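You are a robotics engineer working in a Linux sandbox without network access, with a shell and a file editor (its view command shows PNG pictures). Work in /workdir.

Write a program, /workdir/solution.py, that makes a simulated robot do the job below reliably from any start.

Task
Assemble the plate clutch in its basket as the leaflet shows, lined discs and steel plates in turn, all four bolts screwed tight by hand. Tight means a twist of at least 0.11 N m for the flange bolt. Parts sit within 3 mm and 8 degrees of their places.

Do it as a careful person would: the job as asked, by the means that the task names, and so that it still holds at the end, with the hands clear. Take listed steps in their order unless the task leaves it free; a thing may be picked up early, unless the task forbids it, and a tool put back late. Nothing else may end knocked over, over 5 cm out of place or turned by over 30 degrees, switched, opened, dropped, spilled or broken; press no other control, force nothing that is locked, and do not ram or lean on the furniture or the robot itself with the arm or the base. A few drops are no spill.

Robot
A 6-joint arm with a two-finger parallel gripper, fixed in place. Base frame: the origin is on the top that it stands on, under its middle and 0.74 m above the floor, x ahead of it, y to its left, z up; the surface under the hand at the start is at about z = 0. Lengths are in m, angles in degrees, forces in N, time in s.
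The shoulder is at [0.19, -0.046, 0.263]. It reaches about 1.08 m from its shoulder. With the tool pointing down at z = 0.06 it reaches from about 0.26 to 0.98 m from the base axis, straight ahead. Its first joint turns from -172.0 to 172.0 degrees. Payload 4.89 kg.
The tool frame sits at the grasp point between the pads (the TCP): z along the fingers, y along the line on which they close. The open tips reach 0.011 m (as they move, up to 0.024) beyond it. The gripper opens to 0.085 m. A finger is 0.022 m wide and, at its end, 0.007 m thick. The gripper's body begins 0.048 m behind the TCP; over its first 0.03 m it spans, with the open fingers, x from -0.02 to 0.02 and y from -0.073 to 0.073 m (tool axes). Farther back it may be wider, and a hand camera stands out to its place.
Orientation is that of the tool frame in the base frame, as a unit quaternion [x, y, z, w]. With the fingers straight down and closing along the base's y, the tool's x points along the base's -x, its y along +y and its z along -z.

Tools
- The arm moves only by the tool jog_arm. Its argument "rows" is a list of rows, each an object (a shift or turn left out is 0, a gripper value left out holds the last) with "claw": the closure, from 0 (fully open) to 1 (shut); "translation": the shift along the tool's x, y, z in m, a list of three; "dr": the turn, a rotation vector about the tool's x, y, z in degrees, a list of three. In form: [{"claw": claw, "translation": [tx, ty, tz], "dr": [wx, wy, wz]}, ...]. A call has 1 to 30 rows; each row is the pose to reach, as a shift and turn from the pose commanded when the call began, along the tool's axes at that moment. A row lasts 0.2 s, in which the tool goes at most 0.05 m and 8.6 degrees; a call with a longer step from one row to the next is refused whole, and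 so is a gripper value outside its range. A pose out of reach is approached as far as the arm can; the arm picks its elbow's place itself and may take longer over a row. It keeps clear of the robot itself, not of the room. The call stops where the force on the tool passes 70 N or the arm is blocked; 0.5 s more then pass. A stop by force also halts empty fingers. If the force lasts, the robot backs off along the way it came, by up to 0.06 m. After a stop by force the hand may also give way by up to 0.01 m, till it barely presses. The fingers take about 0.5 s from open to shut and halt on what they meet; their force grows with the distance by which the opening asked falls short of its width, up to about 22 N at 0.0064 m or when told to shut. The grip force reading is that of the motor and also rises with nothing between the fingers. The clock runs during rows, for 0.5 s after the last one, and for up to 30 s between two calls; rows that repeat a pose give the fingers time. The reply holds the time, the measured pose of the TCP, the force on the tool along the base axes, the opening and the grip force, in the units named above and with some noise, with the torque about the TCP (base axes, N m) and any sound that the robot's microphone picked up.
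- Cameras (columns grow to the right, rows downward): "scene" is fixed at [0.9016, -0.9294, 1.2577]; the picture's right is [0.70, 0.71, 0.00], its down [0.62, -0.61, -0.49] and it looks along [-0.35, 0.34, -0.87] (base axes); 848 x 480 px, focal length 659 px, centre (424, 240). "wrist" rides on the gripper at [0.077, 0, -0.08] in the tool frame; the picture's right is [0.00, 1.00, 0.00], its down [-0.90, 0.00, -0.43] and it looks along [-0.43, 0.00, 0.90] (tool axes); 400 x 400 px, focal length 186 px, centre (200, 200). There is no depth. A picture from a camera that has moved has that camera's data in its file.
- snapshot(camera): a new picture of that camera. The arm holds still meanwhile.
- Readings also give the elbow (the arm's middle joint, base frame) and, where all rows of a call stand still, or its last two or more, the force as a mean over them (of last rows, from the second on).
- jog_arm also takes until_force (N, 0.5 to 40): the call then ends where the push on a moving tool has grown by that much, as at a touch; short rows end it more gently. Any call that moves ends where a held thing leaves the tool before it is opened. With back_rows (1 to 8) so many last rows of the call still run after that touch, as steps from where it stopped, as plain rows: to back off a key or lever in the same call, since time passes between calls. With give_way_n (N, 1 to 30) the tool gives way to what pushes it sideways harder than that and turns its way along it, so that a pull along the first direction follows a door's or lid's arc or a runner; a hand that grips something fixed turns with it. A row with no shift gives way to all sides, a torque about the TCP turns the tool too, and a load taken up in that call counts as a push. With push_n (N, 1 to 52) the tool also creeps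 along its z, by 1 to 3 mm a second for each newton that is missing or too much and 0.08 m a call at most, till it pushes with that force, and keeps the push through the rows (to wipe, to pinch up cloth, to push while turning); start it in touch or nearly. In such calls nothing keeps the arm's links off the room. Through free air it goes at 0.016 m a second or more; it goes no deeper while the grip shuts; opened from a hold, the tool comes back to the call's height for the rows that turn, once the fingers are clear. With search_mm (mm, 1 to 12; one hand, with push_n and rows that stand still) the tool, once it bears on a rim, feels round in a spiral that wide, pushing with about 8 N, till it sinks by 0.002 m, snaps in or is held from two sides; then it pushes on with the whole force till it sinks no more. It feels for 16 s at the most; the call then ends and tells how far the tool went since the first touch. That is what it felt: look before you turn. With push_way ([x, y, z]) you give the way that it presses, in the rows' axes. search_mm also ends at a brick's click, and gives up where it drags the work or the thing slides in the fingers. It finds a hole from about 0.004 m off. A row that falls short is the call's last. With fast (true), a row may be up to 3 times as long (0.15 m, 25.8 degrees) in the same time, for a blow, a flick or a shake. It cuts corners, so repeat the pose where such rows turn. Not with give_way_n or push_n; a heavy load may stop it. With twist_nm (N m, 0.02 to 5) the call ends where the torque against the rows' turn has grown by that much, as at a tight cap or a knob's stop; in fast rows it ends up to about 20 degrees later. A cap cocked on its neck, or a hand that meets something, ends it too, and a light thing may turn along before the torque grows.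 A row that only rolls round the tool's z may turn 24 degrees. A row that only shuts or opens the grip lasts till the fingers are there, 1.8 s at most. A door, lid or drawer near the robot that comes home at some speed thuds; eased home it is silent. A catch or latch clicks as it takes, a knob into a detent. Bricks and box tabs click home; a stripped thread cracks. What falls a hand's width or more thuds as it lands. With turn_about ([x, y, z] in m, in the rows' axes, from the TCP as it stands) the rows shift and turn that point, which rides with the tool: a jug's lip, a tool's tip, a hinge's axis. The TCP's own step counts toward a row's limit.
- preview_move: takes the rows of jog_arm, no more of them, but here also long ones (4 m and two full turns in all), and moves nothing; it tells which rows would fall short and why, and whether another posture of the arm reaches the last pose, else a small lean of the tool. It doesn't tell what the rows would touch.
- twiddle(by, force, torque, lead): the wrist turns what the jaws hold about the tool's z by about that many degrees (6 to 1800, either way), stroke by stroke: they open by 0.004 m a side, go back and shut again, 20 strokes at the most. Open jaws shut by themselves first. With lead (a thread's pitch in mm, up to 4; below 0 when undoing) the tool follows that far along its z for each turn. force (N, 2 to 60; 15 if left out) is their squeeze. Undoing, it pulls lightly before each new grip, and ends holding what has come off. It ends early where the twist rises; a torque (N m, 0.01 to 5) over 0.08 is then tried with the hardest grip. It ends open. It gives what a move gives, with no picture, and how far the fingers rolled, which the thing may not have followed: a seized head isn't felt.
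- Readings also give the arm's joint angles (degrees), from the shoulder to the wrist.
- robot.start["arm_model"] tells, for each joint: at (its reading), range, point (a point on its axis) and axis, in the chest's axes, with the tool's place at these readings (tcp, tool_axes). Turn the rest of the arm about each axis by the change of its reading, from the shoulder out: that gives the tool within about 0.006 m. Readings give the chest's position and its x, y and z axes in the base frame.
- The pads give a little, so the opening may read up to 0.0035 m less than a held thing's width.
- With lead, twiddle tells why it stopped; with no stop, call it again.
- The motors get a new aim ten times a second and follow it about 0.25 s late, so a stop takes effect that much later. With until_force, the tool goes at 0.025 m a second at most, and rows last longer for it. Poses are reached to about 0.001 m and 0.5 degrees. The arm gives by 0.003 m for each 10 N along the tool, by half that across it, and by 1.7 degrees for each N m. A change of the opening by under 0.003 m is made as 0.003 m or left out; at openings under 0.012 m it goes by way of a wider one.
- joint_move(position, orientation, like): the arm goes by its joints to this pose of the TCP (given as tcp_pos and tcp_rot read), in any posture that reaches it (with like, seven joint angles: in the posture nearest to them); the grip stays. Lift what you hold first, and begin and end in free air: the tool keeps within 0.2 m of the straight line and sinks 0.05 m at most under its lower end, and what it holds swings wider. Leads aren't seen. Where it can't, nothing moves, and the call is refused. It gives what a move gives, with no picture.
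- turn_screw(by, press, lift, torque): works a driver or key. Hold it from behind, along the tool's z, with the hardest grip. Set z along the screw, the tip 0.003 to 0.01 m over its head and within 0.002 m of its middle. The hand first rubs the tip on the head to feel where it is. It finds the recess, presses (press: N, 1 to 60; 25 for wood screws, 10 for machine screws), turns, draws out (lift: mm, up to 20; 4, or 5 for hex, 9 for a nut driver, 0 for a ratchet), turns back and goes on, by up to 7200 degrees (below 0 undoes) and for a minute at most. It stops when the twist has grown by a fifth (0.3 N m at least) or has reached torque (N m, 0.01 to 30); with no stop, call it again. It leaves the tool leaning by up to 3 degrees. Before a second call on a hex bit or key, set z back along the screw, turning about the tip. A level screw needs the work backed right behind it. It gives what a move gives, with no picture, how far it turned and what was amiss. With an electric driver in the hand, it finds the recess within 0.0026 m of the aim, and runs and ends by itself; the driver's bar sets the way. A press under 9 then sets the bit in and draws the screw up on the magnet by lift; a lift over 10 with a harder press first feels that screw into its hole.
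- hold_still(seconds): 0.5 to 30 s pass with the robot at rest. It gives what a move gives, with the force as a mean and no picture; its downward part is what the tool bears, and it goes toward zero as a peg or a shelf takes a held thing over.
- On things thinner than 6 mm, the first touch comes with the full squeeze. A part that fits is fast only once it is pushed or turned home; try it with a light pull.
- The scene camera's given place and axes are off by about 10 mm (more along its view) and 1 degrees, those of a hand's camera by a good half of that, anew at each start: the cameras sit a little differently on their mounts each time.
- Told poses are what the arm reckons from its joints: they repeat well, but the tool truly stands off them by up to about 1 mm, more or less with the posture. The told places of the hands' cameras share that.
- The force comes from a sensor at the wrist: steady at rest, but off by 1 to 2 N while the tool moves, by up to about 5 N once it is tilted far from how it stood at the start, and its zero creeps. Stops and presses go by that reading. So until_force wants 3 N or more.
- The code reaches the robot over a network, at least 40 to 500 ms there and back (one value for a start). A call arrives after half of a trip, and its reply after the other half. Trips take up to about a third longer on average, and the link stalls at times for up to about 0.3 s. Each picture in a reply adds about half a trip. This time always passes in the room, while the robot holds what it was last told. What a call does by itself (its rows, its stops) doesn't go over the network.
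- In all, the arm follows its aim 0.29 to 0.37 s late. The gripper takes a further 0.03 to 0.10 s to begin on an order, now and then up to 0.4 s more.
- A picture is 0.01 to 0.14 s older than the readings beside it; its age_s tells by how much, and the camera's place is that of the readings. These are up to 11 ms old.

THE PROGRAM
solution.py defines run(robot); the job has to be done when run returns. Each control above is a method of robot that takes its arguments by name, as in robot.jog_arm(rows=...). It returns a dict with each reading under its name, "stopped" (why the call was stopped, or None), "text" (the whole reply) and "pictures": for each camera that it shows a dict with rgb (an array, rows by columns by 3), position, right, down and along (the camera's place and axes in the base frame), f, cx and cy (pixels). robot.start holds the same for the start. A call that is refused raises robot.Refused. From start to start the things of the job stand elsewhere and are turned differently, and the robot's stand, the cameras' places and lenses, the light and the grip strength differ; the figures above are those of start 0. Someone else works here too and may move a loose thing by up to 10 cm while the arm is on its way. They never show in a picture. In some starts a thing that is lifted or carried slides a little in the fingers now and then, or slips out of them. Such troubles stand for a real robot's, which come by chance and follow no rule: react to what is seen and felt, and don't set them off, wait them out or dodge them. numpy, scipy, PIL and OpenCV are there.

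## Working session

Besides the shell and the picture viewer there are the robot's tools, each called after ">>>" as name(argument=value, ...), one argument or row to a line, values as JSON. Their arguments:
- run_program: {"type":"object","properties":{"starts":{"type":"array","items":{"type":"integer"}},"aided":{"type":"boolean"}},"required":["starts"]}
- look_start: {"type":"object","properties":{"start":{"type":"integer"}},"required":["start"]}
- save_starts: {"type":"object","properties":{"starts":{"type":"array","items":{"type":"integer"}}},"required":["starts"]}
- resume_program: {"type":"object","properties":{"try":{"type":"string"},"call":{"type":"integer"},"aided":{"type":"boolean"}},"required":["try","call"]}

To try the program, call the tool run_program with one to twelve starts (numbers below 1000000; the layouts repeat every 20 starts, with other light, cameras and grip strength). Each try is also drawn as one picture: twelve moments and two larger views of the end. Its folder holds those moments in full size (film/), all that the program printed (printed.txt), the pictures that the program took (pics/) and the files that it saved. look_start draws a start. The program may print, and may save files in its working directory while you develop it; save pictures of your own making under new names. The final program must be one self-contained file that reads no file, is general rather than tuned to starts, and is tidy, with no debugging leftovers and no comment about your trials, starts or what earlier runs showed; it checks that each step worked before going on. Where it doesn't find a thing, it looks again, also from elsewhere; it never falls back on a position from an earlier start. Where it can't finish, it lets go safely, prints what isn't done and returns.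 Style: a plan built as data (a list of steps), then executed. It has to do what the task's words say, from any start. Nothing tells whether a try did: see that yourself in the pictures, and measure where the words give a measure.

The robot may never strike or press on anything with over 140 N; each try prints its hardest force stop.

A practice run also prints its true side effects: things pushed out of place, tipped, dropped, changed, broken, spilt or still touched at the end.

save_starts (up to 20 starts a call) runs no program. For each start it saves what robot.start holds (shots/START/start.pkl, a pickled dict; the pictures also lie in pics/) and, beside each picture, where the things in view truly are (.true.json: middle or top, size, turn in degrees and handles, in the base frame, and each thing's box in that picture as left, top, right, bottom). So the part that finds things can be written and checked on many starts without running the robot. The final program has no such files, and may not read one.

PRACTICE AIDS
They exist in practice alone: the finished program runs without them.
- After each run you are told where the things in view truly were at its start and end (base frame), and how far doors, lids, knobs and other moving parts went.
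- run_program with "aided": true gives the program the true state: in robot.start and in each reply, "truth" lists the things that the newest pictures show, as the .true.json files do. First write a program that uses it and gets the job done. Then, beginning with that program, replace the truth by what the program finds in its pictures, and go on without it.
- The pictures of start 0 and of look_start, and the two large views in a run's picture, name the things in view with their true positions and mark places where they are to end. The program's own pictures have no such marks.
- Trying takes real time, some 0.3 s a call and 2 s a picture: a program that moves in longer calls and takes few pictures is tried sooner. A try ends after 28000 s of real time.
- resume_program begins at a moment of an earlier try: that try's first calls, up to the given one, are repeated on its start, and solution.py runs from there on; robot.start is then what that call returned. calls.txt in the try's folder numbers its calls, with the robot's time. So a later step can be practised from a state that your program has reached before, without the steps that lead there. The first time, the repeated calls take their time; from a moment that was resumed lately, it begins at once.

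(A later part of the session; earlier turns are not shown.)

```bash
cd /workdir; cat src/d_arm.py src/e_bench.py
```

```text
# ---------------------------------------------------------------- the arm

OPEN = 0.085
CRUISE = 0.165              # the TCP's height for crossing the bench
CAMERA_OFFSET = 0.077
ROW_SHIFT, ROW_TURN, ROW_ROLL = 0.045, 8.2, 23.9
WRIST_LIMIT = 165.0
COLUMN = np.array([0.06, 0.0, 0.0])     # on the axis of the first joint


class Trouble(Exception):
    """Something did not go as planned; the step may be tried again."""


class Slip(Trouble):
    """The part has left the fingers."""


def claw(width):
    return float(np.clip(1 - width / OPEN, 0, 1))


class Arm:
    """Moves the tool through frames given in the base frame, and keeps the latest reading."""

    def __init__(self, robot):
        self.robot, self.reading = robot, robot.start
        self.aim = self.tool

    @property
    def tool(self):
        return Frame(np.array(self.reading['tcp_pos'], float), Rot.from_quat(self.reading['tcp_rot']))

    @property
    def width(self):
        return float(self.reading['width'])

    @property
    def wrist(self):
        return float(self.reading['joint angles'][-1])

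    def row(self, frame, width=None):
        change = self.aim.inv() * frame
        row = dict(translation=change.place.tolist(), dr=change.axes.as_rotvec(degrees=True).tolist())
        return row if width is None else dict(row, claw=claw(width))

    def jog(self, rows, **options):
        """Runs the rows and keeps track of the commanded pose. Returns why they were stopped, if they were."""
        start = self.aim
        end = start * Frame(np.array(rows[-1].get('translation', [0.0] * 3)),
                            Rot.from_rotvec(rows[-1].get('dr', [0.0] * 3), degrees=True))
        self.reading = self.robot.jog_arm(rows=rows, **options)
        stopped, way = self.reading['stopped'], end.place - start.place
        if stopped and "row's line" in self.reading['text']:
            self.aim = start.toward(end, (self.tool.place - start.place) @ way / max(way @ way, 1e-12))
        elif stopped or 'push_n' in options:
            self.aim = self.tool
        elif 'out of reach' in self.reading['text']:
            self.aim = self.tool
            raise Trouble('the arm fell short of a pose')
        else:
            self.aim = end
        if stopped and 'left the tool' in stopped:
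            raise Slip('the part slipped out of the fingers')
        return stopped

    def move(self, *stops, width=None, step=ROW_SHIFT, settle=0):
        """Goes through free air by these frames. Once it has settled for some rows, it reckons from where it stands."""
        path = [self.aim]
        for stop in stops:
            last = path[-1]
            count = int(np.ceil(max(np.linalg.norm(stop.place - last.place) / step, last.angle_to(stop) / ROW_TURN) - 0.02))
            if count and len(path) > 1 and unit(last.place - path[-2].place) @ unit(stop.place - last.place) < 0.7:
                path.append(last)
            path += [last.toward(stop, (k + 1) / count) for k in range(count)]
        path = (path[1:] or [stops[-1]]) + [stops[-1]] * settle
        while path:
            count = next((k for k, frame in enumerate(path) if k == 30 or self.aim.angle_to(frame) > 170), len(path))
            stopped = self.jog([self.row(frame, width) for frame in path[:count]])
            if stopped:
                raise Trouble(f'the arm was stopped ({stopped})')
            path = path[count:]
        if settle:
            self.aim = self.tool

    def may_reach(self, target):
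        """A quick guess at `reaches`: the wrist keeps off the arm's column and within its range."""
        least = np.interp(target.place[Z], (0.06, 0.12, 0.15, 0.19), (0.283, 0.258, 0.232, 0.215))
        return apart(target.apply([0, 0, -0.24]), COLUMN) > least and self.way_round(target) is not None

    def way_round(self, target):
        """The turn about the vertical that leads to the target within the wrist's range, or None."""
        def shoulder(place):
            arm = place - COLUMN
            return bearing(arm) - np.degrees(np.arcsin(min(1.0, 0.133 / np.hypot(*arm[:2]))))

        def wrist_place(frame):
            return frame.apply([0, 0, -0.24])

        wrist = self.wrist + wrap(shoulder(wrist_place(target)) - shoulder(wrist_place(self.aim)))
        end = wrap(wrist - (target.side - self.aim.side))
        return wrist - end if abs(end) <= WRIST_LIMIT + 5 else None

    def route(self, target, height=CRUISE):
        """The stops on the way to the target: up, across with the fingers pointing down, and down again."""
        turn = self.way_round(target)
        if turn is None:
            raise Trouble('the wrist cannot turn that far')
        start, end = (frame.at_height(max(frame.place[Z], height)) for frame in (self.aim, target))
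        shares = np.linspace(0, 1, 2 + int(abs(turn) / 60))
        across = [Frame.tool(start.toward(end, share).place, start.side + share * turn) for share in shares]
        return [start] + across[start.tilt < 30:len(across) - (end.tilt < 30)] + [end, target]

    def travel(self, target, width=None, height=CRUISE):
        """Crosses the bench to the target, changing the opening only once it is up."""
        first, *rest = self.route(target, height)
        if width is not None and self.aim.place[Z] < height - 0.03:
            self.move(first)
        self.move(first, *rest, width=width, settle=2)

    def reaches(self, target):
        rows = [self.row(frame) for frame in self.route(target)]
        for last, row in zip(rows, rows[1:]):
            turn = np.array(row['dr'])
            row['dr'] = min(turn, turn - 360 * unit(turn), key=lambda same: np.linalg.norm(same - last['dr'])).tolist()
        return 'fall short' not in self.robot.preview_move(rows=rows)['text']

    def lower(self, target, step, force, way=UP):
        """Comes down along this line to the target, in steps of this length. Returns whether it met something."""
        def above():
            return target.shifted(way * (self.aim.place[Z] - target.place[Z]) / way[Z])

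        if apart(above().place, self.aim.place) > 0.0006 or target.angle_to(self.aim) > 1.0:
            self.move(above())
        while self.aim.place[Z] > target.place[Z] + 0.0003:
            start = above()
            count = int(np.ceil((start.place[Z] - target.place[Z]) / step))
            rows = [self.row(start.toward(target, (k + 1) / count)) for k in range(min(count, 30))]
            if self.jog(rows, until_force=force):
                return True
            if count <= 30:
                break
        return False

    def rise(self, height=CRUISE):
        """Goes straight up, slowly at first."""
        self.move(self.aim.at_height(max(height, self.aim.place[Z])), step=0.025)

    def grip(self, *widths):
        """Moves the fingers to these openings in turn. A part that they only nudge on the way has not slipped."""
        for width in widths:
            try:
                self.jog([dict(claw=claw(width))] * 2)
            except Slip:
                self.jog([dict(claw=claw(width))] * 2)

    def spread(self, width):
        """Moves the fingers to this opening while their tips stay at one height."""
        widths = np.linspace(min(self.width, OPEN), width, 4)[[1, 2, 3, 3]]
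        self.jog([self.row(self.aim.shifted((fingertip(step) - fingertip(min(self.width, OPEN))) * UP), step)
                  for step in widths])

    def let_go(self, width):
        """Lets go by moving the fingers to this opening. Their tips come no lower."""
        if width < self.width:
            with suppress(Slip):
                self.spread(width)
        if abs(self.width - width) > 0.003:
            self.grip(width)

    def press(self, force, **options):
        """Presses straight down with this force."""
        self.jog([dict(translation=[0, 0, 0])] * 5, push_n=force, push_way=self.aim.axes.inv().apply(-UP).tolist(),
                 **options)


class Eyes:
    """The hand camera."""

    def __init__(self, arm):
        self.arm, self.mount, self.white = arm, np.zeros(6), np.ones(3)

    def snap(self):
        picture = self.arm.robot.snapshot(camera='wrist')['pictures']['wrist']
        return View(picture, (self.arm.tool, self.arm.width), self.mount, self.white)

    def look(self, frame, width=None):
        """A picture from this frame of the tool, which has to be clear of everything on the bench."""
        self.arm.travel(frame, width, min(CRUISE, max(frame.place[Z], 0.14)))
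        return self.snap()

    def look_down(self, point, height, side=0.0, width=None):
        """A picture with the camera as nearly over the point as the arm can get, and the TCP at this height."""
        out = (point[:3] - CAMERA_OFFSET * heading(side) - COLUMN) * [1, 1, 0]
        place = COLUMN + unit(out) * max(np.linalg.norm(out), 0.265) + height * UP
        return self.look(Frame.tool(place, side), width)

    def find_basket(self):
        """Finds the board from afar, then calibrates the camera's mount and colours on the empty basket."""
        arm = self.arm
        arm.move(arm.aim.at_height(max(arm.aim.place[Z], 0.36)), width=OPEN)
        basket, sureness = find_board(View(arm.robot.start['pictures']['scene']))
        for angle in (0, -45, 45, -90, 90):
            if sureness > 0.25:
                break
            wrist = self.look(Frame.tool(0.45 * heading(angle) + 0.42 * UP, angle + 90.0))
            scene = View(arm.robot.snapshot(camera='scene')['pictures']['scene'])
            basket, sureness = max(find_board(wrist), find_board(scene), key=lambda found: found[1])
        else:
            raise Trouble('the board with the basket is not to be seen')
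        ahead = basket[YAW]
        arm.move(*arm.route(Frame.tool(placed([0.03, 0, 0.33], basket), ahead + 180.0), 0.33))
        views = [self.look(Frame.tool(placed([0.03, 0, 0.21], basket), ahead + 180.0))]
        basket = scan(BASKET, basket, views, 0.06, 0.002, heights=np.arange(-0.012, 0.013, 0.006))[0] * [1, 1, 0, 1, 1, 1]
        for side, back, height in ((180, 0.0, 0.115), (90, 0.0, 0.115), (0, 0.0, 0.115), (0, 0.04, 0.14)):
            frame = Frame.tool(basket[:3] - back * heading(ahead + side) + height * UP, ahead + side)
            arm.move(*arm.route(frame, 0.115), settle=1)
            views.append(self.snap())
        self.mount, basket = calibrate(views, basket)
        if score(BASKET, basket, views)[0] < 0.5:
            raise Trouble('the basket does not look as it should')
        floor = placed(np.vstack([arc(radius, 0.045)[:, :3] for radius in (0.022, 0.028, 0.033)]), basket)
        grey = np.median(np.vstack([sample(view.rgb, view.project(floor)) for view in views[1:]]), axis=0)
        self.white = grey / grey.mean()
        return basket


# ---------------------------------------------------------------- what lies where

MAP = np.arange(-0.6, 0.6, 0.003)       # the grid round the basket that the bench is mapped on
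PATTERNS = [(Flat('grooves', marks=(around(37, line((0.05, 0, 0), (0.056, 0, 0), 1)),)), (DISC,)),
            (Flat('rim', marks=(arc(0.06, 0.0)[::2],)), (PLATE, COVER, CENTRE)),
            (Flat('rim', marks=(arc(0.019, 0.0)[::2],)), (WASHER,))]
PLAIN_TO_SEE = 0.62                     # the score of a flat part that truly lies as it was fitted


@dataclass(eq=False)
class Thing:
    """A loose part, where it was last seen and how surely."""
    part: object
    pose: np.ndarray
    sureness: float = 1.0

    @property
    def axis(self):
        return axes_of(self.pose).apply(UP)

    @property
    def upright(self):
        return self.axis[Z] > 0.9

    @property
    def lowest(self):
        flat = isinstance(self.part, Flat)
        return self.pose[Z] - (self.part.height / 2 if flat else self.part.drop(self.pose[PITCH]))

    def solids(self):
        part, slope = self.part, np.hypot(*self.axis[:2])

        def step(point, radius, bore=0.0):
            middle = placed(point, self.pose)
            return cylinder(middle, radius, middle[Z] + radius * slope, bore)

        if isinstance(part, Turned):
            return [step(along * UP, radius) for *ends, radius in part.steps for along in np.linspace(*ends, 3)]
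        posts = [step(POST_CIRCLE * heading(angle) + 0.0205 * UP, 0.0047) for angle in POST_BEARINGS if part is CENTRE]
        return posts + [step(top * UP, outer, inner)
                        for inner, outer, top in part.profile or ((part.bore, part.radius, part.height / 2),)]

    def paint(self, mask, view, floor=0.0):
        """Fills the pixels that it covers in this view, as far as it stands over the floor."""
        def fill(image, points, value):
            points = np.maximum(placed(points, self.pose), [-np.inf, -np.inf, floor])
            corners = np.rint(view.project(points)).clip(-3000, 3000).astype(np.int32)
            cv2.fillConvexPoly(image, cv2.convexHull(corners), value)

        own = np.zeros_like(mask)
        if isinstance(self.part, Turned):
            for rims in self.part.rims:
                fill(own, rims, 1)
        else:
            low = -self.part.height / 2
            fill(own, np.vstack([self.part.edges, arc(self.part.radius, low)])[:, :3], 1)
            if self.part.bore:
                fill(own, arc(self.part.bore - 0.001, 0.0)[:, :3], 0)
        mask |= cv2.dilate(own, disc(2))


def nearest(views, point, count=3):
    """The views that show the point best."""
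    return sorted(views, key=lambda view: (not view.shows(point), np.linalg.norm(view.position - point[:3])
                                           + apart(view.position, point)))[:count]


def judged(part, pose, views):
    """A flat thing and how surely the views show it. Where its edges are not telling enough, its colour counts."""
    sureness = float(score(part, pose, views)[0])
    if part is WASHER:
        face = placed(arc(0.015, 0.0)[:, :3], pose)
        sureness *= float(np.max([sample(view.colours['grey'], view.project(face)) for view in views], axis=0).mean())
    elif part in (DISC, PLATE, PLATE.outline):
        red, green, _ = np.median(sample(views[0].rgb, views[0].project(placed(arc(0.053, 0.0)[:, :3], pose))), axis=0)
        sureness *= (red > 1.09 * green) == (part is DISC)
    return Thing(part, pose, sureness)


def surest(things):
    return max(things, key=lambda thing: thing.sureness)


def freedoms(pose):
    """What is left open about a small part's pose: one that stands has only its place."""
    return (X, Y, Z, YAW, PITCH) if 20 < pose[PITCH] < 160 else (X, Y)


class Bench:
    """The board with its fittings, the loose parts on and round it, and whatever stands behind it."""

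    def __init__(self, basket):
        self.basket, self.things, self.top, self.walls = basket, [], None, None
        self.ledges, self.fittings = self.on_board(LEDGES), self.on_board(FITTINGS)
        self.loose, self.home = dict(KIT), []

    def on_board(self, solids):
        solids = np.array(solids)
        solids[:, :3] = placed(solids[:, :3], self.basket)
        solids[:, YAW] += self.basket[YAW]
        return solids

    def fix(self, thing):
        """Notes a part that is home as one more thing to keep clear of."""
        self.fittings = np.vstack([self.fittings, thing.solids()])
        if isinstance(thing.part, Flat):
            self.ledges = np.vstack([self.ledges, thing.solids()])
        self.home.append(thing)
        self.loose[thing.part] -= 1
        self.things = [other for other in self.things if self.loose[other.part]]

    def floor(self, point):
        """The height of the surface at this point."""
        return float(np.max(self.ledges[:, Z] * (beside(point[:3], self.ledges) < 0)))

    def floors(self, point):
        """The heights of the surfaces that a thing at about this point may rest on."""
        return {self.floor(point[:3] + radius * heading(angle)) for radius in (0, 0.008) for angle in range(0, 360, 45)}

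    def under(self, thing):
        """The height of the surface that bears the thing."""
        return max(self.floor(thing.pose), min(self.floors(thing.pose), key=lambda floor: abs(floor - thing.lowest)))

    def in_basket(self, point):
        return apart(point, self.basket) < 0.068

    def solids(self, floor=0.0, without=None):
        """Everything that stands higher than the floor."""
        solids = np.vstack([self.ledges[:1], self.fittings, self.walls]
                           + [thing.solids() for thing in self.things if thing is not without])
        return solids[solids[:, Z] > floor + 0.0005]

    def map_table(self, views):
        """Maps the open top, and what stands behind the board as steps that rise from where the top ends."""
        points = placed(box(MAP, MAP, (0.0,)), self.basket).reshape(len(MAP), len(MAP), 3)
        green = np.max([sample(view.colours['green'] * view.clear, view.project(points)) for view in views], axis=0)
        top = (green > 0.5) | (beside(points, self.ledges[:1])[..., 0] < 0.003)
        top = cv2.morphologyEx(top.astype(np.uint8), cv2.MORPH_OPEN, disc(1))
        top = cv2.morphologyEx(top, cv2.MORPH_CLOSE, disc(9))
        self.top = cv2.erode(top, disc(1))
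        behind = np.flatnonzero(MAP < 0)[::-1]
        ends = MAP[behind[top[behind].argmin(axis=0)]]
        self.walls = self.on_board([solid(x - 0.012 * k - 0.05, y, 0.05, 0.01, 0.008 + 0.02 * k)
                                    for x, y in zip(ends[::6], MAP[::6]) if abs(y) < 0.44 for k in range(8)])

    def on_top(self, points):
        """Whether these points lie over the open top, outside the basket."""
        local = Frame.of(self.basket).inv().apply(points[..., :3])
        cells = np.rint((local[..., :2] - MAP[0]) / (MAP[1] - MAP[0])).clip(0, len(MAP) - 1).astype(int)
        return (self.top[cells[..., X], cells[..., Y]] > 0) & (np.hypot(local[..., X], local[..., Y]) > 0.068)

    def refresh(self, views, middle=None, radius=np.inf):
        """Replaces what is known within the radius of the middle by what these views show there."""
        middle = self.basket if middle is None else middle

        def within(points):
            return (np.linalg.norm(points[..., :2] - middle[:2], axis=-1) < radius) & self.on_top(points)

        self.things = [thing for thing in self.things if apart(thing.pose, middle) > radius or self.in_basket(thing.pose)]
        self.find_flat(views, within)
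        for colour, parts in (('blue', (SPRING,)), ('grey', (BOLT, PUSH_PIECE))):
            self.find_small([part for part in parts if self.loose[part]], colour,
                            {view: self.hidden(view, colour) for view in views}, within, BOARD_TOP)

    def missing(self, part):
        """Whether a loose part of this kind is not plainly accounted for."""
        return sum(thing.part is part and thing.sureness > PLAIN_TO_SEE for thing in self.things) < self.loose[part]

    def find_flat(self, views, within):
        """Looks for patterns that are the same at any turn and tries the parts that show them, level ones first."""
        grid = placed(box(MAP, MAP, (0.0,)), self.basket)
        grid = grid[within(grid)]
        for fitter, (pattern, parts), z in product((self.fit_level, self.fit_leaning), PATTERNS, (0.0235, 0.015)):
            if not any(map(self.missing, parts)):
                continue
            peaks = pattern_scores(pattern, views, grid + z * UP)
            for _ in range(3 + sum(self.loose[part] for part in parts)):
                for thing in self.things:
                    if thing.part in parts and thing.sureness > PLAIN_TO_SEE:
                        peaks[np.linalg.norm(grid[:, :2] - thing.pose[:2], axis=1) < thing.part.radius] = 0
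                wanted = list(filter(self.missing, parts))
                if not wanted or peaks.max(initial=0) < 0.25:
                    break
                point = grid[peaks.argmax()] + z * UP
                near = nearest(views, point, 2)
                self.note(surest(judged(part, fitter(part, point - part.circles[0][1] * UP, near), near)
                                 for part in wanted))
                peaks[np.linalg.norm(grid[:, :2] - point[:2], axis=1) < 0.012] = 0

    def note(self, found):
        """Adds a flat thing that is borne out, unless one that takes up the same room fits as well."""
        rivals = [thing for thing in self.things if isinstance(thing.part, Flat)
                  and apart(thing.pose, found.pose) < min(thing.part.radius, found.part.radius)
                  and (thing.part is WASHER) == (found.part is WASHER)]
        if found.sureness > max([0.48] + [rival.sureness + 0.04 for rival in rivals]):
            self.things = [thing for thing in self.things if thing not in rivals] + [found]

    def fit_level(self, part, point, views):
        pose = scan(part, np.array([*point, self.basket[YAW], 0, 0]), views, 0.006 if part is DISC else 0.004, 0.002,
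                    part.turns(part.period / 2, 3.0 if part in RINGS else 5.0), (-0.003, 0.0, 0.003))[0]
        level = self.rested(part, fit(part, pose, views, (X, Y, Z) + part.turning, (3.0, 1.5)), views)
        return plainer(part, level, fit(part, pose, views, (X, Y, Z, PITCH, ROLL) + part.turning, (4, 3, 1.5)), views)

    @staticmethod
    def fit_leaning(part, point, views):
        return fit_slanted(part, point, views, 0.008, np.arange(-0.008, 0.021, 0.004))

    @staticmethod
    def rested(part, pose, views):
        """The pose of a level flat part, set exactly on the surface that it seems to lie on."""
        heights = part.height / 2 + np.array([0.0, BOARD_TOP, RIDGE[Z] if part is WASHER else STAND_TOP])
        height = heights[np.argmin(abs(heights - pose[Z]))]
        if abs(height - pose[Z]) > 0.004:
            return pose
        return fit(part, [pose[X], pose[Y], height, pose[YAW], 0, 0], views, (X, Y) + part.turning, (2.0, 1.5))

    def find_astray(self, part, views):
        """Looks for a part that lies in or on the basket but is not home."""
        floor = self.floor(placed([0.048, 0, 0], self.basket))
        if isinstance(part, Flat):
            heights = np.arange(floor + 0.001, 0.09, 0.004) - part.circles[0][1]
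            pose = fit_slanted(part, self.basket, views, 0.044 if part is WASHER else 0.016, heights)
            thing = judged(part, pose, views)
            if thing.sureness > (0.2 if part in RINGS else 0.48) and pose[Z] > floor - 0.003:
                self.things.append(thing)
        elif part in (SPRING, BOLT):
            hidden = {view: np.zeros(view.clear.shape, np.uint8) for view in views}
            for view, thing in product(views, [thing for thing in self.home if thing.part is part]):
                thing.paint(hidden[view], view, floor)
            self.find_small([part], 'blue' if part is SPRING else 'zinc', hidden, self.in_basket, floor)

    def hidden(self, view, colour, without=None):
        """1 where the view cannot tell whether a small part of this colour is there."""
        mask = view.bulk.copy()
        for thing in self.things:
            if isinstance(thing.part, Flat):
                thing.paint(mask, view)
        if colour == 'blue':
            mask[cv2.dilate(view.colours['blue'], disc(1)) > 0.3] = 0
        for thing in self.things + [Thing(WHOLE_CLUTCH, self.basket)]:
            if isinstance(thing.part, Turned) and thing is not without:
                thing.paint(mask, view)
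        return mask

    def find_small(self, parts, colour, hidden, within, level):
        """Explains the blobs of a colour one by one, those seen from straight above first. `hidden` is by view."""
        views, tried = list(hidden), []
        while parts:
            blobs = [(view, pixel, point) for view in views for pixel, point in self.blobs(view, colour, hidden[view], level)
                     if within(point) and all(apart(point, other) > 0.012 for other in tried)
                     and apart(point, view.position) < 0.8 * view.position[Z]]
            if not blobs:
                break
            view, pixel, point = min(blobs, key=lambda blob: apart(blob[2], blob[0].position) / blob[0].position[Z])
            tried.append(point)
            patches = [Patch(other, point, colour, hidden[other]) for other in nearest(views, point)]
            thing = self.try_small(parts, view, pixel, patches, level)
            if thing.sureness > 0.5 and (self.on_top(thing.pose) or within(thing.pose)):
                self.things.append(thing)
                for other in views:
                    thing.paint(hidden[other], other)

    @staticmethod
    def blobs(view, colour, hidden, level):
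        """The pixels and rough places of the patches of this colour that are as big as a small part."""
        mask = ((view.colours[colour] * view.clear > 0.6) & (hidden == 0)).astype(np.uint8)
        _, _, boxes, middles = cv2.connectedComponentsWithStats(cv2.morphologyEx(mask, cv2.MORPH_OPEN, disc(1)))
        points = view.ground(middles, level + 0.01)
        depths = (points - view.position) @ view.axes[:, 2]
        areas = boxes[:, cv2.CC_STAT_AREA] * (depths / view.picture['f']) ** 2
        whole = (boxes[:, :2].min(axis=1) > 5) & (boxes[:, :2] + boxes[:, 2:4] < np.subtract(mask.shape[::-1], 5)).all(axis=1)
        keep = (areas > 7e-5) & (areas < 1.5e-3) & (depths > 0) & whole
        return zip(middles[keep], points[keep])

    def confirm(self, thing, view):
        """The pose of a thing, refined in a view from close by; None if it is not there any more."""
        part, pose = thing.part, thing.pose
        if isinstance(part, Flat):
            pose = scan(part, pose, [view], 0.002, 0.001, part.turns(4, 1))[0]
            pose = fit(part, pose, [view], (X, Y) + part.turning, (2.0, 1.5))
            return pose if score(part, pose, [view])[0] > 0.45 else None
        patch, floor = Patch(view, pose, part.colour, self.hidden(view, part.colour, thing)), self.under(thing)
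        if patch.in_sight(part, pose, floor) < 0.5:
            return pose
        pose = fit_silhouette(part, pose, [patch], floor, (X, Y))[0]
        if likeness(part, pose, [patch], floor) < 0.5 or apart(pose, thing.pose) > (0.003 if thing.upright else 0.004):
            return None
        return pose if thing.upright else thing.pose       # the end of one that lies mirrors the board in this view

    def try_small(self, parts, view, pixel, patches, level):
        """The small part and pose, at about this level, that explain the blob at this pixel best."""
        shade = np.clip(np.mean([patch.shade() for patch in patches]) + 0.03, -0.3, 0.3)
        floors = self.floors(view.ground(pixel, level - 0.004)) | self.floors(view.ground(pixel, level + 0.012))
        floors.add(min(*floors, level))
        guesses = []
        for part in parts:
            for pitch, floor in product(part.pitches, floors):
                yaws = range(0, 360, 20) if 0 < pitch < 180 else (0,)
                guesses.append((part, floor, [np.array([0, 0, floor + part.drop(pitch), yaw, pitch, 0]) for yaw in yaws]))
            for socket in placed(np.reshape(SOCKETS.get(part, []), (-1, 3)), self.basket):
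                if apart(socket, view.ground(pixel, socket[Z] + 0.008)) < 0.008:
                    guesses.append((part, self.floor(socket), [np.array([0, 0, socket[Z], 0, 0, 0])]))
        rough = []
        for part, floor, poses in guesses:
            for pose in poses:
                centroid = placed([0, 0, part.centroid], pose)
                pose[:2] = (view.ground(pixel, centroid[Z]) - centroid)[:2]
            costs = [sum((patch.misfit(part, pose, floor) ** 2).sum() for patch in patches) for pose in poses]
            rough.append((min(costs) * np.exp(-1.5 * shade * part.shade), part, floor, poses[np.argmin(costs)]))
        fine = [(*fit_silhouette(part, pose, patches, floor, freedoms(pose)), part, floor)
                for _, part, floor, pose in sorted(rough, key=lambda guess: guess[0])[:4]]
        pose, _, part, floor = min(fine, key=lambda guess: guess[1] * np.exp(-1.5 * shade * guess[2].shade))
        return Thing(part, pose, likeness(part, pose, patches, floor))
```

```bash
cd /workdir; cat src/f_grasp.py src/h_plan.py
```

```text
# ---------------------------------------------------------------- ways to take a part

@dataclass(frozen=True)
class Hold:
    """The openings of the fingers in taking a part."""
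    before: float
    stages: tuple           # asked in turn, so that the fingers close gently
    held: tuple             # the least and the most that is then read
    after: float            # lets it go
    spread: float = None    # asked last, with the fingertips kept at one height

    @property
    def width(self):
        return min(OPEN, round(sum(self.held) / 2, 4))


@dataclass(frozen=True, eq=False)
class Option:
    """A frame of the tool that would do, and how awkward it is."""
    frame: Frame
    awkward: float
    hold: Hold = None
    pose: np.ndarray = None     # where the part is then


# The rings are taken from inside by opening the fingers, whose reading then hardly tells whether they hold one.
HOLDS = {WASHER: Hold(0.05, (0.03,), (0.034, 0.041), 0.048),
         CENTRE: Hold(0.038, (0.03, 0.0), (0.024, 0.031), 0.036),
         DISC: Hold(0.066, (0.085,), (0.083, 0.09), 0.074),
         PLATE: Hold(0.06, (0.066,), (0.075, 0.083), 0.064, 0.078),
         COVER: Hold(0.036, (0.024, 0.0), (0.019, 0.025), 0.032),
         PUSH_PIECE: Hold(0.02, (0.012, 0.008, 0.0), (0.008, 0.0115), 0.018),
         SPRING: Hold(0.026, (0.018, 0.0), (0.0135, 0.018), 0.023),
         BOLT: Hold(0.023, (0.014, 0.0), (0.0118, 0.016), 0.021)}
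TCP_OVER_MIDDLE = {WASHER: 0.0195, CENTRE: 0.012, DISC: 0.0063, PLATE: 0.0128, COVER: 0.03,
                   PUSH_PIECE: 0.0235, SPRING: 0.0234, BOLT: 0.029}
PADS_BEGIN = {PUSH_PIECE: -0.0005, SPRING: -0.003, BOLT: 0.0045}    # along the axis of one that lies
SIDES = np.arange(0.0, 360.0, 15.0)
SKIM = 0.0005               # the fingertips keep this far over the floor


def tips_at(point, side, lean, width):
    """The tool frame that has the middle of its fingertips at the point."""
    frame = Frame.tool(point, side, lean)
    return frame.shifted(-frame.axes.apply([0, 0, fingertip(width)]))


def skimming(frame, width, floor):
    """The frame moved along the fingers till their lowest corner just clears the floor."""
    lowest = frame.apply(box((-0.011, 0.011), (0.0,), (fingertip(width),)))[:, Z].min()
    way = frame.axes.apply(UP)
    return frame.shifted(way * (floor + SKIM - lowest) / way[Z])


def fitting_grasps(thing, floor):
    """The grasps from which a part can go straight to its place."""
    part, pose, hold = thing.part, thing.pose, HOLDS[thing.part]
    if isinstance(part, Flat):
        for side in SIDES[::6] if part is CENTRE else SIDES:
            frame = Frame.of(pose) * Frame.tool(TCP_OVER_MIDDLE[part] * UP, side)
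            if part is WASHER:
                frame = max(frame, skimming(frame, hold.width, floor), key=lambda tool: tool.place[Z])
            yield Option(frame, 0.0, hold)
    elif thing.upright:
        for side, lean, shift in product(SIDES, (0, 15, -15, 25, -25), (0, 0.005, -0.005)):
            height = TCP_OVER_MIDDLE[part] - fingertip(hold.width) + 0.007 * np.sin(np.radians(abs(lean)))
            yield Option(tips_at(pose[:3] + height * UP + shift * heading(side), side, lean, hold.width),
                         abs(lean) / 15 + abs(shift) / 0.005, hold)
    elif thing.axis[Z] > -0.9:
        for end, twist, lean in product((1, -1) if part is SPRING else (1,), (0, 8, -8), (8, 0)):
            axis = end * thing.axis
            slope = -np.degrees(np.arcsin(axis[Z]))
            begin = pose[:3] + axis * (PADS_BEGIN[part] + 0.006 * np.sin(np.radians(abs(slope - lean))))
            frame = Frame.tool(begin, bearing(axis) + twist, lean)
            if slope - lean < 13:
                yield Option(skimming(frame.shifted(frame.axes.apply([0.011, 0, 0])), hold.width, floor),
                             abs(twist) / 8 + abs(lean - np.clip(slope + 8, 0, 8)) / 8, hold)


def shifting_grasps(thing, floor):
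    """The grasps that only serve to lay a part down at a better spot."""
    part, pose = thing.part, thing.pose
    if part in RINGS:
        hold = Hold(0.034, (0.02, 0.0), (0.011, 0.021), 0.03)
        for angle, turn, lean in product(SIDES, (90, -90), (0, 20, -20, 27, -27)):
            tips = placed((part.bore + 0.06) / 2 * heading(angle) - 0.006 * UP, pose)
            frame = tips_at(tips, pose[YAW] + angle + turn, lean, hold.width)
            yield Option(max(frame, skimming(frame, hold.width, floor), key=lambda tool: tool.place[Z]),
                         abs(lean) / 15, hold)
    elif part is WASHER and Frame.of(pose).tilt > 10:
        for side, lean in product(bearing(thing.axis) + np.array([0, 180]), (0, 12, -12)):
            frame = tips_at(pose[:3] - 0.004 * UP, side, lean, HOLDS[part].width)
            yield Option(max(frame, skimming(frame, HOLDS[part].width, floor), key=lambda tool: tool.place[Z]),
                         abs(lean) / 15, HOLDS[part])
    elif isinstance(part, Turned) and not thing.upright:
        rises = np.arange(0.0, max(0.001, pose[Z] - floor + 0.002), 0.0032)
        for turn, lean, shift, rise in product(SIDES, (0, 15, -15, 25, -25), (0, 0.006, -0.006), rises):
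            ahead, aside = heading(pose[YAW] + turn), heading(pose[YAW] + turn + 90.0)
            across = (placed(part.rims, pose) - pose[:3]) @ aside
            size = round(float(np.ptp(across)), 3)
            hold = Hold(size + 0.006, (size, 0.0), (0.005, size + 0.003), size + 0.007)
            frame = Frame.tool(pose[:3] + shift * ahead + (across.max() + across.min()) / 2 * aside, bearing(ahead), lean)
            yield Option(skimming(frame, hold.width, floor + rise),
                         abs(lean) / 15 + abs(shift) / 0.006 + abs(wrap(turn, 90.0)) / 15 + rise / 0.003, hold)


def clearance(frame, widths, solids, floor):
    """How near the hand comes to the solids, up to 0.01 m; below 0 if it meets them or the floor."""
    points = frame.apply(np.vstack([hand_points(width) for width in widths]))
    if points[:, Z].min() < floor + 0.0002:
        return -1.0
    solids = solids[(beside(frame.place, solids) < 0.35) & (solids[:, Z] > points[:, Z].min() - 0.01)]
    rooms = [0.01]
    for layer in np.array_split(points[np.argsort(points[:, Z])], 8):
        middle = layer.mean(axis=0)
        near = ((solids[:, Z] > layer[0, Z] - 0.01)
                & (beside(middle, solids) < np.linalg.norm(layer - middle, axis=1).max() + 0.01))
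        if near.any():
            rooms.append(gaps(layer, solids[near]).min())
    return float(min(rooms))


def in_hand(part, pose, tool):
    """A part's frame in the tool's, once the fingers have drawn what they grip to their middle."""
    frame = tool.inv() * Frame.of(pose)
    if isinstance(part, Flat):
        return frame if abs(frame.place[Y]) > 0.01 else frame.shifted([0, -frame.place[Y], 0])
    x, y, z = frame.axes.apply(UP)
    if abs(y) > 0.3:
        return frame
    x, z = (-x, -z) if part is SPRING and x < z else (x, z)
    return Frame(frame.place * [1, 0, 1], Rot.from_euler('y', np.arctan2(x, z)))


# ---------------------------------------------------------------- the plan

@dataclass(frozen=True)
class Step:
    name: str
    action: object
    check: object
    part: object = None
    height: float = 0.0     # of the part's middle when it is home
    count: int = 1          # how many parts of its kind are home after the step


PLAN = [
    Step('find the basket', Job.find_bench, Job.bench_is_known),
    Step('centre washer', Job.fit_flat, Job.flat_is_home, WASHER, 0.047),
    Step('splined centre', Job.fit_flat, Job.flat_is_home, CENTRE, 0.068),
    *[Step(f'{part.name} {1 + k // 2}', Job.fit_flat, Job.flat_is_home, part, 0.0535 + 0.0023 * k, 1 + k // 2)
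      for k, part in enumerate([DISC, PLATE] * 3 + [DISC])],
    Step('push piece', Job.fit_push_piece, Job.push_piece_is_home, PUSH_PIECE, 0.073),
    Step('spring cover', Job.fit_flat, Job.flat_is_home, COVER, 0.073),
    *[Step(f'spring {1 + k}', Job.fit_spring, Job.spring_is_home, SPRING, 0.076, 1 + k) for k in range(4)],
    *[Step(f'flange bolt {1 + k}', Job.fit_bolt, Job.bolt_is_tight, BOLT, 0.088, 1 + k) for k in range(4)],
]
ATTEMPTS = 8


def perform(job, step, troubles):
    """Tries a step until its check is passed. Returns whether it was."""
    def attempt(action, *arguments):
        try:
            return action(job, *arguments)
        except troubles as trouble:
            print(f'{step.name}: {trouble}')
            with suppress(*troubles):
                job.recover(trouble)

    for _ in range(ATTEMPTS):
        attempt(step.action, step)
        if job.held is None and attempt(step.check, step):
            return True
    return False


def run(robot):
    job, troubles = Job(robot), (Trouble, robot.Refused)
    left = list(PLAN)
    while left and perform(job, left[0], troubles):
        left.pop(0)
    try:
        job.stand_clear()
    except troubles as trouble:
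        print(f'standing clear: {trouble}')
    print('Not done: ' + ', '.join(step.name for step in left) if left else 'The clutch is assembled.')
```

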